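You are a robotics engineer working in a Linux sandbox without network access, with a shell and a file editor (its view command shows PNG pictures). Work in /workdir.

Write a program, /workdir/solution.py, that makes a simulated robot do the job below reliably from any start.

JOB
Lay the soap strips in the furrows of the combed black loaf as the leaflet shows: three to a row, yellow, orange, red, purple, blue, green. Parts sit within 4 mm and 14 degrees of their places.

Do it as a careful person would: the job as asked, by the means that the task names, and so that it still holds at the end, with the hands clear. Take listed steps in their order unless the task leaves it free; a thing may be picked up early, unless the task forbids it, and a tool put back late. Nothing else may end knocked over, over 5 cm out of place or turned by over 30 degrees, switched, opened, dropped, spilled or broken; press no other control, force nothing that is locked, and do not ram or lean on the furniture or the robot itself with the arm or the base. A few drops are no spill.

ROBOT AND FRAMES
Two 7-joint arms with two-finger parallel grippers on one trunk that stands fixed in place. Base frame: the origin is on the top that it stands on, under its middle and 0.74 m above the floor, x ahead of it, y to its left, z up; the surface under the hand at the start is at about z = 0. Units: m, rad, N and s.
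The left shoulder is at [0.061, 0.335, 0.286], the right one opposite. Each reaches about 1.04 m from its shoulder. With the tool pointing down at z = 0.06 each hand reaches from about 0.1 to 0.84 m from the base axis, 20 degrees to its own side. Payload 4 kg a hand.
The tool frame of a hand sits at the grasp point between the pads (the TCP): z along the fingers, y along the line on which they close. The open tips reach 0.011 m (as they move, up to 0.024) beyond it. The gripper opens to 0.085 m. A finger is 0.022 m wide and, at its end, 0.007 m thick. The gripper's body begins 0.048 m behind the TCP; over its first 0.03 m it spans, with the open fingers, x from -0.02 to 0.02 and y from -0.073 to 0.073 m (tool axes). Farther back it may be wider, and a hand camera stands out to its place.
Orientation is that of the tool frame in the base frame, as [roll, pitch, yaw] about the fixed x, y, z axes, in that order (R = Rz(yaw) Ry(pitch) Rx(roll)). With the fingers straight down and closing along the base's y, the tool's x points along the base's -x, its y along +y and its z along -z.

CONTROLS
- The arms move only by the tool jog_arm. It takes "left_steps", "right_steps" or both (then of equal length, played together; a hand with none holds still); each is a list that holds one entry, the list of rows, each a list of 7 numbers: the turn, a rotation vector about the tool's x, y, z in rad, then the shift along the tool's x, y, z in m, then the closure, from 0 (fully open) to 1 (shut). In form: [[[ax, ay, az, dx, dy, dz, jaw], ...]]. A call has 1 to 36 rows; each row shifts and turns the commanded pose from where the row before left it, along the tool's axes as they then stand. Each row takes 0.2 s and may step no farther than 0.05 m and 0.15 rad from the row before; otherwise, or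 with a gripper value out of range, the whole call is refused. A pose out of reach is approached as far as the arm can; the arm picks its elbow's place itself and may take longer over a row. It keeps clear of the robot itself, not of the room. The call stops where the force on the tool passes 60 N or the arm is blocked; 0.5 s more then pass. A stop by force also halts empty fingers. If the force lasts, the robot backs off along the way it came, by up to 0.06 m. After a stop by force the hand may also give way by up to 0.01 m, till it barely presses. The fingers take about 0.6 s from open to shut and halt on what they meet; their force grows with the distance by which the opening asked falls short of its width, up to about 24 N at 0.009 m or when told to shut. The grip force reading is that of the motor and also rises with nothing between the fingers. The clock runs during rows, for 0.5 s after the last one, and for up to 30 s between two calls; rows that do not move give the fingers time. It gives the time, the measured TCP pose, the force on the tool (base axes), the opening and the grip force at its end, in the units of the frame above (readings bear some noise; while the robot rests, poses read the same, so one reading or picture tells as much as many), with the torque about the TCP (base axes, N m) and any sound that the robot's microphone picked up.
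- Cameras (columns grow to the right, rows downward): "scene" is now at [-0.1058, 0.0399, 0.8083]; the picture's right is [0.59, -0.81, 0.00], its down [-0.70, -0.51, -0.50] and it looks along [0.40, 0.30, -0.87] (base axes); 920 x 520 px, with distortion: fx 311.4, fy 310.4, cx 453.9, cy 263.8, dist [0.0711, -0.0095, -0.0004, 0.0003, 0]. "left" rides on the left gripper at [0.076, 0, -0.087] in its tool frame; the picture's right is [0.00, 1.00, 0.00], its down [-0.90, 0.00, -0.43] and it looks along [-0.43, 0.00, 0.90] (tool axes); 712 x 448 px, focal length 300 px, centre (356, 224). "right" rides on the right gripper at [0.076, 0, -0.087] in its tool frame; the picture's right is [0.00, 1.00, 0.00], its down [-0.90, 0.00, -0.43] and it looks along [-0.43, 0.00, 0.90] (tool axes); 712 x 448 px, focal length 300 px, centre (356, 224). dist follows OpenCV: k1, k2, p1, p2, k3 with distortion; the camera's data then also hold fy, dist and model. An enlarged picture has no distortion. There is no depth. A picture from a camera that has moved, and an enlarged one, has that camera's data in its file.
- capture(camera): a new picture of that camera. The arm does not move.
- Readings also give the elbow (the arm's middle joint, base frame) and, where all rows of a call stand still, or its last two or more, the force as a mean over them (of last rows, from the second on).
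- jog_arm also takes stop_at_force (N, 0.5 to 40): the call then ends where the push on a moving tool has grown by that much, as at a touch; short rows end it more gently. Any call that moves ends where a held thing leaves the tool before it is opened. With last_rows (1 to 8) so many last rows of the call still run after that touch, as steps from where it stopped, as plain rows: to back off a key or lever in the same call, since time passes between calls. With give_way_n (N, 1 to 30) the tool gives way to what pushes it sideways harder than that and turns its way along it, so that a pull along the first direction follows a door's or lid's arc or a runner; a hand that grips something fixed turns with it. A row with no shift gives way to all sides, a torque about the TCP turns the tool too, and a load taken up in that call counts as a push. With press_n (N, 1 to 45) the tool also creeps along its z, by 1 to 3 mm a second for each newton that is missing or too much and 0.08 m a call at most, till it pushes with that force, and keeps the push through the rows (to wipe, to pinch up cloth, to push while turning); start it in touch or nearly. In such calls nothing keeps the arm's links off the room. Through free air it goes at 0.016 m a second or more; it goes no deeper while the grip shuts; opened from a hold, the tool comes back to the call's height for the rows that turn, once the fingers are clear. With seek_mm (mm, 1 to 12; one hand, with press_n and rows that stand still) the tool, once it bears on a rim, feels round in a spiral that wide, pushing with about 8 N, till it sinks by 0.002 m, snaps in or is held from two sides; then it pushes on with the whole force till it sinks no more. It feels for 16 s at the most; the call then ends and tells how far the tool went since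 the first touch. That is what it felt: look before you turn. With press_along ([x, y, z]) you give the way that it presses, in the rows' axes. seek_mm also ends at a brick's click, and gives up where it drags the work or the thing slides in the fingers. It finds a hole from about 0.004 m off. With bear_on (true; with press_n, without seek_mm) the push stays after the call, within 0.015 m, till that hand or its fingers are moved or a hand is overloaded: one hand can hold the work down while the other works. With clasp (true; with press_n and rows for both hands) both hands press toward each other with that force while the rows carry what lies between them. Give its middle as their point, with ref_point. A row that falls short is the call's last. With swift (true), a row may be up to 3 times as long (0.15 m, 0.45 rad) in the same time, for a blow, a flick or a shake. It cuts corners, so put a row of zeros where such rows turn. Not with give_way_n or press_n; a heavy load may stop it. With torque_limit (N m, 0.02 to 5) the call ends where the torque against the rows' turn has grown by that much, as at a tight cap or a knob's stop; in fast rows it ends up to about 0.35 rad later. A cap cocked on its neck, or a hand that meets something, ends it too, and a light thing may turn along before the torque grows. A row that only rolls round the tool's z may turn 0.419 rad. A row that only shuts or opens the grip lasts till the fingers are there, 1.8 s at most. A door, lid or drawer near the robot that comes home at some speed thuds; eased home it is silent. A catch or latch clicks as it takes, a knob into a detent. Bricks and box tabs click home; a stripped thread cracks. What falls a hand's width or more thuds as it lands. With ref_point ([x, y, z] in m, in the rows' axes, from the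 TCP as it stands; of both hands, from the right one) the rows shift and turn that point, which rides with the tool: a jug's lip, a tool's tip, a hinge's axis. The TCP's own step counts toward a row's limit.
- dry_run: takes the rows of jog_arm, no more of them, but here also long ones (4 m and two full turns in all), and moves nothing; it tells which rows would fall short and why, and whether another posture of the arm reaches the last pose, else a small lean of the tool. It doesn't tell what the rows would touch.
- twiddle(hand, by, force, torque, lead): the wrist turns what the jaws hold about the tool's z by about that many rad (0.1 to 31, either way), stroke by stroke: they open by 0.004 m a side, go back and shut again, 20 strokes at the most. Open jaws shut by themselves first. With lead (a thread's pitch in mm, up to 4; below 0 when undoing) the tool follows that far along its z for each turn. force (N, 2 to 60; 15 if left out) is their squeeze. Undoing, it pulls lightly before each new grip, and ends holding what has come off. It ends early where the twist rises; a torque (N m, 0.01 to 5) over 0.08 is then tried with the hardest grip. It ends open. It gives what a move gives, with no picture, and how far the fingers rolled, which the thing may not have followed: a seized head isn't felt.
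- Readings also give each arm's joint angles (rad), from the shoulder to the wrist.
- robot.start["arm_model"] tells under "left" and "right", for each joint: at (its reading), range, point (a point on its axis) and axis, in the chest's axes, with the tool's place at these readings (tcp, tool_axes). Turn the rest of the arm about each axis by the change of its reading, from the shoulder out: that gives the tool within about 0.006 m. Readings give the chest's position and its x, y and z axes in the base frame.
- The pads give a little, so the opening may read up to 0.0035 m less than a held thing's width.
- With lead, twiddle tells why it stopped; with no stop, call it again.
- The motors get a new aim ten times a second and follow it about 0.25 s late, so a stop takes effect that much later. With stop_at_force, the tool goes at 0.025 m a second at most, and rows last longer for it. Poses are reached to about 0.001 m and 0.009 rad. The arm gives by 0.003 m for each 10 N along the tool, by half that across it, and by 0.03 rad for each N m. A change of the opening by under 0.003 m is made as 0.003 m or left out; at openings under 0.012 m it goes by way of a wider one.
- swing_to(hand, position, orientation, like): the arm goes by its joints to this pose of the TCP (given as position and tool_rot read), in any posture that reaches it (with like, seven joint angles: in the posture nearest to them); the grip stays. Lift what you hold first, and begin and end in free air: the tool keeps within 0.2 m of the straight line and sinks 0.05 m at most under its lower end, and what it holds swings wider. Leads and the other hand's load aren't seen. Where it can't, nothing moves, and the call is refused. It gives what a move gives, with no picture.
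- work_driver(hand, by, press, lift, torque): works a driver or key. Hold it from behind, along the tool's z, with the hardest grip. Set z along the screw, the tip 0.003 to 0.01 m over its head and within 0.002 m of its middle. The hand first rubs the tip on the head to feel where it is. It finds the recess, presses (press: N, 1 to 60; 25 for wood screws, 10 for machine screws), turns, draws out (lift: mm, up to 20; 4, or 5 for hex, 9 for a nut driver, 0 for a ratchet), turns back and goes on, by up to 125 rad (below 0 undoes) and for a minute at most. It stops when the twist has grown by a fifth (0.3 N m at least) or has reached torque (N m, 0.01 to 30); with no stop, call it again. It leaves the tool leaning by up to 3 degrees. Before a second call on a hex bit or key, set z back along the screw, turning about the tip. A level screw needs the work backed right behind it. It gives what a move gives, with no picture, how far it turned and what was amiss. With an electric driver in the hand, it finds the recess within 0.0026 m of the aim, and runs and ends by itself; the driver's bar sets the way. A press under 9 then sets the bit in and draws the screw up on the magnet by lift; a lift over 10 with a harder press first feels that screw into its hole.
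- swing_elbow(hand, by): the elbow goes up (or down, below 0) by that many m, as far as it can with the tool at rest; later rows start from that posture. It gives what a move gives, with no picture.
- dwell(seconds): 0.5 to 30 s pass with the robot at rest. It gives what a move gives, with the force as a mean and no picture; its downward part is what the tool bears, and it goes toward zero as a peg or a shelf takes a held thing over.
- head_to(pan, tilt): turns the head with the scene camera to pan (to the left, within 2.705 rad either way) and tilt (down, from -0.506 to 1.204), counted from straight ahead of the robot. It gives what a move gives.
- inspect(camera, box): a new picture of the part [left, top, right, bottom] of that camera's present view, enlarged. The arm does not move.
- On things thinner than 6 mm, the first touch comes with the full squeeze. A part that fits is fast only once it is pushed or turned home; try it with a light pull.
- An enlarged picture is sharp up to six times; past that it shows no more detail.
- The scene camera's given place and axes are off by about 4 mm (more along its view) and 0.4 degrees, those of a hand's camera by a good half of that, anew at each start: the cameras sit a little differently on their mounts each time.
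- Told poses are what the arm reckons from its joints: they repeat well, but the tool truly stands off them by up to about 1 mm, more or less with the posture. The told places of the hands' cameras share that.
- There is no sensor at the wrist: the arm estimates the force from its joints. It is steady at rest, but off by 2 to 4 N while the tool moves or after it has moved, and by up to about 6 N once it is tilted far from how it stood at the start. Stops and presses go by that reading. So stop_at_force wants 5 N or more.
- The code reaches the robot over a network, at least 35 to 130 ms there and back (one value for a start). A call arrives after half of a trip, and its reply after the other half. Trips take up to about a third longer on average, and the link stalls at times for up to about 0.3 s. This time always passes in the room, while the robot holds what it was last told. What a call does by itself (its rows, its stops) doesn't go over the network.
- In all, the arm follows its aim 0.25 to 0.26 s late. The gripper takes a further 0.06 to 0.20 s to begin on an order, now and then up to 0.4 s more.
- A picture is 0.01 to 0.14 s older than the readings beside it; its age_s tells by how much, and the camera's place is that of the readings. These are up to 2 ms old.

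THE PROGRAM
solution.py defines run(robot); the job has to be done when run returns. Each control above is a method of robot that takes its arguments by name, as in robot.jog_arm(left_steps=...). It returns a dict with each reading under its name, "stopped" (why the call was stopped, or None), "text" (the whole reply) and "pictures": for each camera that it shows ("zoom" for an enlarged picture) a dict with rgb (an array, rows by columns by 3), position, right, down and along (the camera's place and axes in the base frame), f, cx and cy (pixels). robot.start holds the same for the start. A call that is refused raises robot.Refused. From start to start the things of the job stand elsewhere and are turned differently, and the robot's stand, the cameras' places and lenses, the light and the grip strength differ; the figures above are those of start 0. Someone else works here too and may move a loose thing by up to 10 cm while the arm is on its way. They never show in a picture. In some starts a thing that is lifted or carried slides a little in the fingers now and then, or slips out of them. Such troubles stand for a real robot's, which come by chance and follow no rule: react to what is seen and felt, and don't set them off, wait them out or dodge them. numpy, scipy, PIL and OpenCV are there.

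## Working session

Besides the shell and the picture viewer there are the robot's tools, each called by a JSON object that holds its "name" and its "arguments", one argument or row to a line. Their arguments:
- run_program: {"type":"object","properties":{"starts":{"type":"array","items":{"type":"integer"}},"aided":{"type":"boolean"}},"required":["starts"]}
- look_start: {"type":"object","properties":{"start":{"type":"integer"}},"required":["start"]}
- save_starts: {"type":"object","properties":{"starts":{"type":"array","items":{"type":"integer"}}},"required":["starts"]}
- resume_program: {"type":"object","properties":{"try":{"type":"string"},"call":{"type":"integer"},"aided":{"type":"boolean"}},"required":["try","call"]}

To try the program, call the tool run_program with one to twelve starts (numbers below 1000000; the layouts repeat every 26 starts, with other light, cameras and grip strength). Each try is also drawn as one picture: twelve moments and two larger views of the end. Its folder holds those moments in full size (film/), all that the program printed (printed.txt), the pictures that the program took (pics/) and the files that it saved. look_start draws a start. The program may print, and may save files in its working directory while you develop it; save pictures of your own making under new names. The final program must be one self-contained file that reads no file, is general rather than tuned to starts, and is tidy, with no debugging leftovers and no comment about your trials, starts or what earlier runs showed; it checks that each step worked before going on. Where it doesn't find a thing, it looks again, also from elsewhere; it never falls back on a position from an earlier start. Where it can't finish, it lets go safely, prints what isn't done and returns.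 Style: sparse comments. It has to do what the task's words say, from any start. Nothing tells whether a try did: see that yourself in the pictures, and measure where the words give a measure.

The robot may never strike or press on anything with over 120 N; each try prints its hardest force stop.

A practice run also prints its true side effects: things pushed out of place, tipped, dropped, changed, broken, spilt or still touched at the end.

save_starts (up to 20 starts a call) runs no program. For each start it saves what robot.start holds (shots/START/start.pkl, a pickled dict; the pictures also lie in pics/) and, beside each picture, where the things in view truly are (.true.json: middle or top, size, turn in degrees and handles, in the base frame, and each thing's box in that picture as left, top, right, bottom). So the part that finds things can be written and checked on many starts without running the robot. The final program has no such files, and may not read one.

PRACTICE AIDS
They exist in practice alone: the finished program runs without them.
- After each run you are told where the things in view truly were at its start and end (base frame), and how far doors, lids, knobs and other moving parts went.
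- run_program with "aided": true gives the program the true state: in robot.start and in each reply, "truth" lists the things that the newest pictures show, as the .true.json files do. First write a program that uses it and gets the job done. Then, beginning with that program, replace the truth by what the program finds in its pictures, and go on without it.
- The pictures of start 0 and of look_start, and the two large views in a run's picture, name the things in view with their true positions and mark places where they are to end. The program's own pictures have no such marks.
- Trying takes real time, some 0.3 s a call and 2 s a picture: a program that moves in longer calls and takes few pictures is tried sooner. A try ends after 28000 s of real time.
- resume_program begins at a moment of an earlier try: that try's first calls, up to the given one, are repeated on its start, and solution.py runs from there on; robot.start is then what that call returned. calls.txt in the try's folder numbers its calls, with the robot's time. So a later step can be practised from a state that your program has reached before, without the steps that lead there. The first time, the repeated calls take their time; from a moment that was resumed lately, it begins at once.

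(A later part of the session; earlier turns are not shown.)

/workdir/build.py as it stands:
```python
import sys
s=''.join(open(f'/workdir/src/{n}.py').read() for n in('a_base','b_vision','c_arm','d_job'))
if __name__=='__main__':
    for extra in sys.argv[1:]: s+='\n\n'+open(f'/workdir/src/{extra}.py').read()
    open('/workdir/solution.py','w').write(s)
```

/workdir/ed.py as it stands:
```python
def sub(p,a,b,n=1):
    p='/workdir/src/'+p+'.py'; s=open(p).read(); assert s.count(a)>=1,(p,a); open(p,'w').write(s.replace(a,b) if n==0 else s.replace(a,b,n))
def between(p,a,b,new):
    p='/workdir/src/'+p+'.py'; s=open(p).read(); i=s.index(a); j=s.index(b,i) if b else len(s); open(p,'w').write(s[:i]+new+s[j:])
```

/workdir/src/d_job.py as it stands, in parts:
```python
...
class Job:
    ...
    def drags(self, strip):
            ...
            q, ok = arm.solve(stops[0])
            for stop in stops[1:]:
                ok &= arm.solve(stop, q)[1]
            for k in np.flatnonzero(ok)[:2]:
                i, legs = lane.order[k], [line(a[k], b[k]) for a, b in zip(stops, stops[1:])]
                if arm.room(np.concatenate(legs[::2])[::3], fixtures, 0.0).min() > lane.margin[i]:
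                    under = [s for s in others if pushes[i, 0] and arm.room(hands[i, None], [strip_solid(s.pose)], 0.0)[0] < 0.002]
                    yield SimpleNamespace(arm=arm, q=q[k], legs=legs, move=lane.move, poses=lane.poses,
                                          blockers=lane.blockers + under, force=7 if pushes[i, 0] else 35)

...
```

```bash
cd /workdir && sed -n 700,1003p src/d_job.py; cat src/dev.py; cat rep.py
```

```text
            strip.pose = plan.poses[-1]
            self.observe(arm)

    def stroke(self, arm, touch, move, back, force=35):
        """Set the shut fingertips against a strip, take it along slowly and draw them back."""
        away = -touch[:3, 2]
        self.lower(arm, shifted(touch, 0.007 * away), (back - 0.007) * away, 0.7 * back * away[2])
        arm.follow([line(arm.pose, touch), line(touch, shifted(touch, move))], 0.003, stop_at_force=force)
        arm.move(shifted(touch, move + back * away), 0.02)

    def rakes(self, strip, arm, held):
        """Ways to hook a strip from behind with a held one: in, back and out again."""
        solids = self.solids(without=strip)
        reach, steep = grid(np.arange(0.017, -0.035, -0.003), deg((47, 51, 55, 59)))
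        lying = strip.pose if strip.pose[:3, 1] @ self.bench[:3, 0] > 0 else strip.pose @ FLIP
        low = lying @ frame(0, reach, 0.003, np.pi / 2, steep) @ frame(-LENGTH / 2) @ inv(held)
        high = raised(low[steep == steep.max()], 0.047)
        room, gate = arm.room(low, solids, WIDTH, held), high[np.argmax(arm.room(high, solids, WIDTH, held))]
        first = np.argmax(room - (reach < reach[0]))
        for last in np.flatnonzero((room > 0.005) & (reach < 0) & ((inv(self.bench) @ lying)[0, 3] > 0.1))[::-1]:
            stops = np.stack([raised(gate, 0.07), gate, low[first], low[last], gate, raised(gate, 0.07)])
            legs = [line(a, b) for a, b in zip(stops, stops[1:])]
            q, ok = arm.solve(stops)
            if ok.all() and arm.room(np.concatenate(legs), solids, WIDTH, held).min() > 0.004:
                yield legs, q[0]

    def rake(self, strip):
        """Draw a strip out from under the leaflet's ledge, with another strip for a longer finger."""
        held = next(held for held in RAKE_GRIPS[1] if held[0, 0] > 0 and held[0, 3] > 0)
        which = dict(tables=[RAKE_GRIPS], arms=[arm for arm in self.arms if any(self.rakes(strip, arm, held))])
        helpers = {s: next((o.cost for o in self.options(s, **which)), np.inf)
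                   for s in self.strips if s is not strip and which['arms']}
        if min(helpers.values(), default=np.inf) == np.inf:
            strip.failures += 1
            self.setbacks += strip.failures > 3
            self.look_at(strip, self.placers[0])
            raise Trouble(f'a {strip.colour} strip lies out of reach')
        if strip.scale > 0.0011 or not strip.whole and not strip.failures:
            return self.look_at(strip, which['arms'][0])
        option = self.pick(min(helpers, key=helpers.get), lay=False, **which)
        if not option:
            return
        arm = option.arm
        for legs, q in itertools.islice(self.rakes(strip, arm, arm.held), 4):
            if self.travel(arm, legs[0][0], q, legs):
                arm.follow(legs, 0.005, stop_at_force=10)
                strip.checked = strip.whole = False
                break
        strip.failures += 1
        self.set_down(arm)
        self.look_at(strip, arm)

    # -- the strips on the loaf

    def hover_over(self, pose):
        """Bring a hand over a strip on the loaf, ready to look at it, press on it or grip it."""
        hovers = np.stack([overhead(pose), overhead(pose @ FLIP)])
        for arm in sorted(self.placers, key=self.reluctance):
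            q, ok = arm.solve(hovers)
            for i in np.argsort(arm.effort(q)):
                arm.opening = NARROW
                if ok[i] and self.travel(arm, hovers[i], q[i], [line(hovers[i], hovers[i] @ frame(0.028, 0, 0.09))]):
                    return arm
        raise Trouble('a strip on the loaf is out of reach')

    def shove(self, arm, pose, move):
        arm.grip(0.0)
        self.stroke(arm, tool_at(frame(*pose[:2, 3], pose[2, 3] + HEIGHT - 0.003, heading(arm.pose @ DOWN))), move, 0.085)
        arm.opening = NARROW
        arm.move(arm.pose @ frame(-0.028))

    def seat_well(self, arm, slot, seat, fallen=False):
        """With a hand over it: see that a strip lies upright in its seat, and draw it along the furrow if need be."""
        seat, colour = seat if seat[:3, 0] @ arm.pose[:3, 0] > 0 else seat @ FLIP, colour_of(slot)
        self.laid.discard(slot)
        for nudges in range(3):
            view = arm.view()
            self.check_mould(arm, view)
            if not covers(view, colour, seat):
                return False
            ends = strip_ends(view, colour, seat)
            off = ends.mean() if abs(ends[0] - ends[1]) < 0.003 else min(ends[np.isfinite(ends)], key=abs, default=0)
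            lying = seat @ frame(off)
            lies = posture(arm.close_up(view, apply(lying, SHAPE)), colour, lying)
            if lies.rolled or fallen and not lies.upright or abs(lies.aside) > 0.0028:
                return False
            if abs(off) < 0.0028 or nudges == 2:
                self.laid.add(slot)
                return True
            self.shove(arm, lying, -off * seat[:3, 0])

    def overlook(self):
        """Two pictures of the whole loaf, taken well apart."""
        points = apply(self.mould, rectangle((0.06, 0.15), 0.114))
        outlooks = [self.outlook(arm, points, 0.05, (0.32, 0.38)) for arm in self.placers if arm.calibrated] or \
                   [self.outlook(self.placers[0], points, 0.05, (0.32, 0.38))]
        views = []
        for _ in range(2):
            spread = [np.all([abs(((o.poses @ CAMERA)[:, :3, 3] - v.eye) @ self.mould[:3, 0]) > 0.09 for v in views], 0)
                      for o in outlooks]
            views.append(self.look_from_best(outlooks, [
                o.shown.all(1) * far / (o.arm.effort(o.q) + 15 * o.span + 3 * self.switch_cost(o.arm))
                for o, far in zip(outlooks, spread)]))
            if views[-1] is None:
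                raise Trouble('the loaf cannot be looked over')
        mould = fit_rim(views, self.mould)[0]
        if np.abs(rectangle(RIM_INNER, 0) - apply(inv(mould) @ self.mould, rectangle(RIM_INNER, 0))).max() > 0.002:
            self.mould = mould
        return views

    def astray(self, views, colour):
        own = [slot for slot in SLOTS if colour_of(slot) == colour]
        pose = find_astray(views, colour, self.mould, [self.seat(slot) for slot in own if slot in self.laid])
        free = [self.seat(slot) for slot in own if slot not in self.laid]
        return next((seat for seat in free if all(covers(v, colour, seat) for v in views)), None) if pose is None else pose

    def tidy_loaf(self):
        """Check the strips that were laid, and deal with any that lies astray on the loaf."""
        for attempt in itertools.count():
            views = self.overlook()
            self.laid = {slot for slot in self.laid if any(covers(v, colour_of(slot), self.seat(slot)) for v in views)}
            self.askew &= self.laid
            strays = ((colour, self.astray(views, colour)) for colour in COLOURS if self.missing(colour) > 0)
            colour, pose = next((stray for stray in strays if stray[1] is not None), (None, None))
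            if colour is None or attempt > 4 or self.mends > 24:
                break
            self.mends += 1
            self.attempt(self.mend, views, colour, pose, attempt)
        if colour and (slot := self.own_seat(colour, pose)):
            self.laid.add(slot)
            self.askew.add(slot)
        self.unsure = False

    def own_seat(self, colour, pose):
        """The nearest free seat of a strip that lies in the furrow of its colour."""
        row, (u, v, z) = list(COLOURS).index(colour), (inv(self.mould) @ pose)[:3, 3]
        if abs(u - FURROWS[row]) < 0.005 and z < FLOOR_Z + 0.006 and apart(pose, self.seat((row, 0)))[1] < 0.06:
            return min((s for s in SLOTS if s[0] == row and s not in self.laid), key=lambda s: abs(SEATS[s[1]] - v), default=None)

    def mend(self, views, colour, pose, attempt):
        """Seat a stray strip if it lies in its own furrow and can be made to lie well; else take it off."""
        arm = self.hover_over(pose)
        closer = self.astray(views + [arm.view()], colour)
        pose = pose if closer is None else closer
        u, v, z = (inv(self.mould) @ pose)[:3, 3]
        if min(abs(u - f) for f in FURROWS) < 0.005 and z < FLOOR_Z + 0.003 and apart(pose, self.seat((0, 0)))[1] < 0.06:
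            pose = self.mould @ frame(u, v, FLOOR_Z, np.pi / 2)
        slot = self.own_seat(colour, pose)
        if slot and abs(SEATS[slot[1]] - v) > 0.01 and attempt < 2:
            return self.shove(arm, pose, (SEATS[slot[1]] - v) * self.mould[:3, 1])
        if slot and self.seat_well(arm, slot, self.seat(slot), fallen=True):
            return
        if not self.retrieve(arm, colour, pose):
            across = self.mould[:3, 0] * (-1) ** attempt   # a stroke over its top rights a strip that only leans
            self.shove(arm, raised(shifted(pose, -0.007 * across), 0.0015), 0.009 * across)

    def retrieve(self, arm, colour, pose):
        """Take a strip off the loaf to the bench; whether the fingers had room for that."""
        pose = pose if pose[:3, 0] @ (arm.pose @ DOWN)[:3, 0] > 0 else pose @ FLIP
        offsets = np.array((0, -0.015, 0.015, -0.03, 0.03))
        fingers = [apply(pose, [[(x - 0.01, y, 0.009), (x + 0.01, y, 0.009)] for x in offsets]) for y in (0.013, -0.013)]
        crowded = np.any([clearance(f, 0, [strip_solid(self.seat(slot)) for slot in self.laid]) < 0.003 for f in fingers], 0)
        left, right = (1 * (clearance(f, 0, rim_solids(self.mould)) < 0.003) for f in fingers)
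        i = np.argmin(3 * crowded + left + right + abs(offsets))
        middle = frame(*apply(pose, [(offsets[i], 0, HEIGHT / 2)])[0], heading(pose), roll=deg(14) * (left[i] - right[i]))
        goal = tool_at(middle @ frame(z=GRIP_Z - HEIGHT / 2))
        hover, near = goal @ frame(z=-0.085), goal @ frame(z=-0.014)
        (q,), (ok,) = arm.solve(hover[None], arm.q)
        if crowded[i] or not (ok and self.travel(arm, hover, q, [line(hover, goal)])):
            return False
        arm.move(near, stop_at_force=10)
        arm.settle(near)
        with suppress(Trouble):
            arm.move(goal, 0.002, stop_at_force=7)
        try:
            self.close_on(arm, Strip(colour, True), inv(arm.pose) @ middle @ frame(-offsets[i], 0, -HEIGHT / 2))
        except Trouble:
            arm.grip(NARROW)
        arm.move(hover, 0.015)
        if arm.held is not None:
            self.set_down(arm)
        return True

    # -- the whole job

    def recover(self):
        """After trouble: draw the hands back, put down what they hold, and find what has fallen."""
        reply = self.robot.dwell(seconds=0.5)
        busy = [arm for arm in self.arms if not arm.parked or arm.held is not None]
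        for arm in busy:
            arm.read(reply)
            if arm.held is not None and (arm.width < 0.006 or arm.pose[2, 3] < 0.06):
                self.tumbled.add(arm.load.colour)
                self.falls.append((arm.load.colour, arm.pose))
                arm.held = None
        for arm in sorted(busy, key=lambda arm: arm.held is not None):
            if arm.held is None and 0.005 < arm.width < NARROW:
                arm.grip(NARROW + 0.003)
            if arm.pose[2, 3] < 0.17 or len(busy) > 1:
                arm.move(shifted(arm.pose, -0.08 * arm.pose[:3, 2]), 0.015)
        if self.cells is None:
            return
        for arm in busy:
            if arm.held is not None:
                self.set_down(arm)
        if busy and not busy[0].parked:
            self.observe(busy[0])

    def find_fallen(self):
        for colour, where in self.falls:
            if self.missing(colour) > 0:
                self.doubt(where, 0.25)
            self.unsure |= clearance(where[None, None, :3, 3] * (1, 1, 0), 0, mould_solids(self.mould), 0.1)[0] < 0.06
        fallen, self.falls = [colour for colour, _ in self.falls], []
        for _ in range(3):
            if self.unsure:
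                self.attempt(self.tidy_loaf)
        self.survey(lambda: all(self.missing(colour) <= 0 for colour in fallen))

    def attempt(self, step, *args):
        """Do a step; if it fails, get back to a safe state. Returns whether it ran through."""
        try:
            step(*args)
            return True
        except Exception as trouble:
            print(trouble)
        for _ in range(4):
            try:
                self.recover()
                break
            except Exception as trouble:
                print(trouble)
        return False

    def search(self, colour):
        def enough():
            return any(s.colour == colour for s in self.strips)
        if not self.survey(enough):
            self.tidy_loaf()
        if not enough() and self.missing(colour) > 0:
            self.seen[:], self.outlooks = False, {}
        return self.survey(enough) if self.missing(colour) > 0 else enough()

    def advance(self, slot):
        """One step toward filling a slot."""
        self.find_fallen()
        for strip in [s for s in self.strips if s.failures > 6]:
            self.forget(strip)
        if slot in self.laid:
            return
        if not self.search(colour_of(slot)):
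            self.setbacks += 1
            return
        strip = min((s for s in self.strips if s.colour == colour_of(slot)),
                    key=lambda s: next((o.cost for o in self.options(s)), 20 + 2 * s.failures))
        best = next(self.options(strip), None)
        if best and best.direct and not best.arm.calibrated:
            self.calibrate(best.arm)
        option = self.pick(strip)
        if option and strip.tumbled and option.posture:
            self.turn_over(option)
        elif option and not (option.direct and option.arm.calibrated and self.lay(option, slot)):
            self.regrips += option.level and not strip.tumbled
            self.set_down(option.arm)

    def fill(self, slot):
        self.setbacks = self.regrips = 0
        for _ in range(30):
            if slot in self.laid or self.setbacks > 1 or self.steps > 250:
                break
            self.steps += 1
            self.attempt(self.advance, slot)

    def free_stuck(self):
        for _ in range(12):
            stuck = [s for s in self.strips if s.failures < 4 and not any(self.options(s))]
            if not stuck:
                break
            self.attempt(self.drag, min(stuck, key=lambda s: s.failures))

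    def work(self):
        if not any(self.attempt(self.find_mould) for _ in range(3)):
            return
        self.attempt(self.survey, lambda: all(self.missing(colour) <= 0 for colour in COLOURS))
        for _ in range(2):
            self.free_stuck()
            for slot in SLOTS:
                self.fill(slot)
            self.attempt(self.tidy_loaf)
            if len(self.laid) == len(SLOTS):
                break


def run(robot):
    job = Job(robot)
    job.work()
    for arm in job.arms:
        if arm.held is not None:
            job.attempt(job.set_down, arm)
        if not arm.parked:
            job.attempt(job.park, arm)
    for slot in sorted(set(SLOTS) - job.laid | job.askew):
        fault = 'lies askew in' if slot in job.askew else 'is not in'
        print(f'not done: {colour_of(slot)} strip {slot[1] + 1} {fault} its furrow')
import time as _time, traceback as _tb
np.set_printoptions(precision=4, suppress=True, linewidth=200)
CAP = 1300
class Proxy:
    def __init__(s, r):
        s.r, s.start, s.Refused, s.n, s.clock, s.truth = r, r.start, r.Refused, 0, 0, r.start.get('truth')
        s.counts = {}
    def __getattr__(s, name):
        def call(**k):
            s.n += 1; s.counts[name] = s.counts.get(name, 0) + 1
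            if s.clock > CAP or s.n > 2 * CAP: raise KeyboardInterrupt
            rep = getattr(s.r, name)(**k)
            s.clock = rep.get('clock', s.clock)
            if rep.get('truth'): s.truth = rep['truth']
            if name == 'dry_run' and 'fall short' in rep['text']: log('   dry:', rep['text'][:230].replace('\n', ' '))
            if name != 'dry_run' and 'out of reach' in rep['text']: log('   REACH', [l[:260] for l in rep['text'].split('\n') if 'out of reach' in l], [a.q for a in JOB.arms])
            if rep.get('stopped'): log('   STOP', rep['stopped'])
            for l in rep['text'].split('\n'):
                if 'sound' in l.lower() or 'heard' in l.lower(): log('   SOUND', l[:200])
            return rep
        return call
PX = None
import pickle as _pk, builtins as _b
LOG = open('log.txt', 'w'); VIEWS = []; JOB = None
def log(*a): _b.print(f'[{PX.n:4d} {PX.clock:6.1f}]', *a, file=LOG, flush=True)
def print(*a):
    log('PRINT', *a)
    if str(a[0]).startswith(('not done', 'Traceback')): _b.print(*a)
_init = Job.__init__
def init(self, robot):
    global JOB
    JOB = self; _init(self, robot)
Job.__init__ = init
_view = Arm.view
def view(self, box=None):
    v = _view(self, box)
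    VIEWS.append(dict(n=PX.n, side=self.side, pose=self.pose, mount=self.mount, width=self.width, cast=self.cast, mould=JOB.mould, bench=JOB.bench,
                      laid=set(JOB.laid), held=self.held, truth=things(), box=box, strips=[(s.colour, s.pose) for s in JOB.strips]))
    return v
Arm.view = view
_ends = strip_ends
def strip_ends(view, colour, pose):
    r = _ends(view, colour, pose); log('    ends', np.round(np.array(r) * 1000, 1)); return r
def near(colour, pose, d=.03):
    T = [t for t in things() if t['name'].startswith(colour) and np.linalg.norm(t['centre'][:2] - pose[:2, 3]) < d]
    if not T: return ''
    t = min(T, key=lambda t: np.linalg.norm(t['centre'][:2] - pose[:2, 3]))
    return f"true {np.round((t['centre'][:2] - pose[:2,3])*1000,1)} z {t['centre'][2]} yaw {t['yaw']} tilt {t.get('tilt')}"
_posture = posture
def posture(view, colour, pose):
    r = _posture(view, colour, pose); log('  POSTURE', 'ROLLED' if r.rolled else '', r.upright, r.on_side, np.round(np.array(r.raw) * (1000, 1, 100), 1), round(r.aside * 1000, 1), near(colour, pose)); VIEWS[-1].update(kind='posture', colour=colour, strip=pose); return r
_astray = find_astray
def find_astray(views, colour, mould, seats):
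    r = _astray(views, colour, mould, seats)
    log('  ASTRAY', colour, None if r is None else ((inv(mould) @ r)[:3, 3], np.degrees(heading(r)).round(), near(colour, r))); return r
def desc(x):
    if isinstance(x, Strip): return x.colour if x.pose is None else f'{x.colour}({x.pose[0,3]:.3f},{x.pose[1,3]:.3f},{np.degrees(heading(x.pose)):.0f})'
    if isinstance(x, Arm): return x.side
    if isinstance(x, SimpleNamespace):
        if hasattr(x, 'grip'): return f'<{x.arm.side} direct={getattr(x,"direct",None)} gap={getattr(x,"gap",0)*1000:.0f} w={getattr(x,"width",0):.4f} at={x.grip[0,3]:.3f} p={np.degrees(np.arcsin(x.grip[0,2])):.0f} r={np.degrees(np.arcsin(x.grip[1,2])):.0f}>'
        return '<..>'
    if isinstance(x, float): return f'{x:.4f}'
    if isinstance(x, (tuple, bool, str, int, type(None))): return str(x)
    return type(x).__name__
def traced(cls, name, after=None):
    f = getattr(cls, name)
    def g(self, *a, **k):
        log(name, *map(desc, a))
        try: r = f(self, *a, **k)
        except Trouble as t:
            log(' ', name, 'TROUBLE', t); raise
        if after: after(self, r, *a)
        return r
    setattr(cls, name, g)
def things():
    t = PX.truth or []
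    return [x for x in (t['things'] if isinstance(t, dict) else t) if 'strip' in x['name']]
def _cal(job, r, arm): log('  mould', job.mould[:2, 3], np.degrees(heading(job.mould)).round(2), 'mount', arm.mount, 'cast', arm.cast, 'views', len(r))
def _sur(job, r, *a): log('  known', len(job.strips), 'seen', job.seen.mean().round(2), r, *map(desc, job.strips))
def _pick(job, r, *a): log('  ->', desc(r), '' if r is None else f'held {r.arm.held[:2,3]} q {r.arm.q}')
for n in ('drag', 'set_down', 'recover', 'look_at', 'park', 'refind_mould', 'swing', 'turn_over', 'tidy_loaf', 'shove', 'retrieve', 'forget', 'rake', 'mend'): traced(Job, n)
traced(Job, 'calibrate', _cal); traced(Job, 'pick', _pick)
traced(Job, 'lay', lambda job, r, *a: None if r else log('  -> REFUSED'))
_survey = Job.survey
def survey(self, enough):
    if enough(): return True
    log('survey'); r = _survey(self, enough); _sur(self, r); return r
Job.survey = survey
_sw = Job.seat_well
def seat_well(self, arm, slot, seat, **k):
    r = _sw(self, arm, slot, seat, **k); log('  judge', slot, r, near(colour_of(slot), seat, .04)); return r
Job.seat_well = seat_well
_attempt = Job.attempt
def attempt(self, step, *args):
    def guarded(*a):
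        try: return step(*a)
        except Trouble: raise
        except Exception: log('BUG', _tb.format_exc()[-700:]); raise
    return _attempt(self, guarded, *args)
Job.attempt = attempt
_run = run
def run(robot):
    global PX
    PX = Proxy(robot)
    try: _run(PX)
    except KeyboardInterrupt: print('not done: CAP')
    except Exception: log(_tb.format_exc()); print('Traceback', _tb.format_exc()[-300:])
    log('END', PX.counts, 'cpu', round(_time.process_time()))
    _pk.dump(VIEWS, open('views.pkl', 'wb'))
import sys,glob,re
import numpy as np
for d in sorted(glob.glob(f'/workdir/runs/{sys.argv[1]}_start*'),key=lambda d:int(d.split('start')[-1])):
    try: L=open(d+'/log.txt').read().split('\n')
    except Exception as e: print(d,'no log'); continue
    J=[l for l in L if 'judge' in l]
    E=[[float(x) for x in re.search(r'true \[([^\]]*)\]',l).group(1).split()] for l in J if 'true [' in l]
    E=np.array(E) if E else np.zeros((1,2))
    cnt=lambda k:sum(k in l for l in L)
    print('==',d.split('/')[-1],L[-2][:14],'judged',len(J),'false',sum(' False' in l for l in J),'max',np.abs(E).max(0),'mean',E.mean(0).round(1),'tilt',[l.split('tilt')[1] for l in J if 'tilt' in l and float(l.split('tilt')[1])>6],{k:cnt('] '+k) for k in('pick','set_down','drag','look_at','shove','turn_over','retrieve','tidy_loaf','calibrate','refind','swing','forget','rake') if cnt('] '+k)})
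    seen={}
    for l in L:
        k=l[14:50]; seen[k]=seen.get(k,0)+1
        if seen[k]>2: continue
        if any(k in l for k in('PRINT','BUG','REFUSED','STOP','SOUND','REACH','Error')) or 'judge' in l and ' False' in l: print('   ',l[:170])
```

```bash
cd /workdir && python - <<'E'
from ed import *
sub('d_job','force=7 if pushes[i, 0] else 35','force=9 if pushes[i, 0] else 35')
E
python build.py dev
```

```text
(no output)
```

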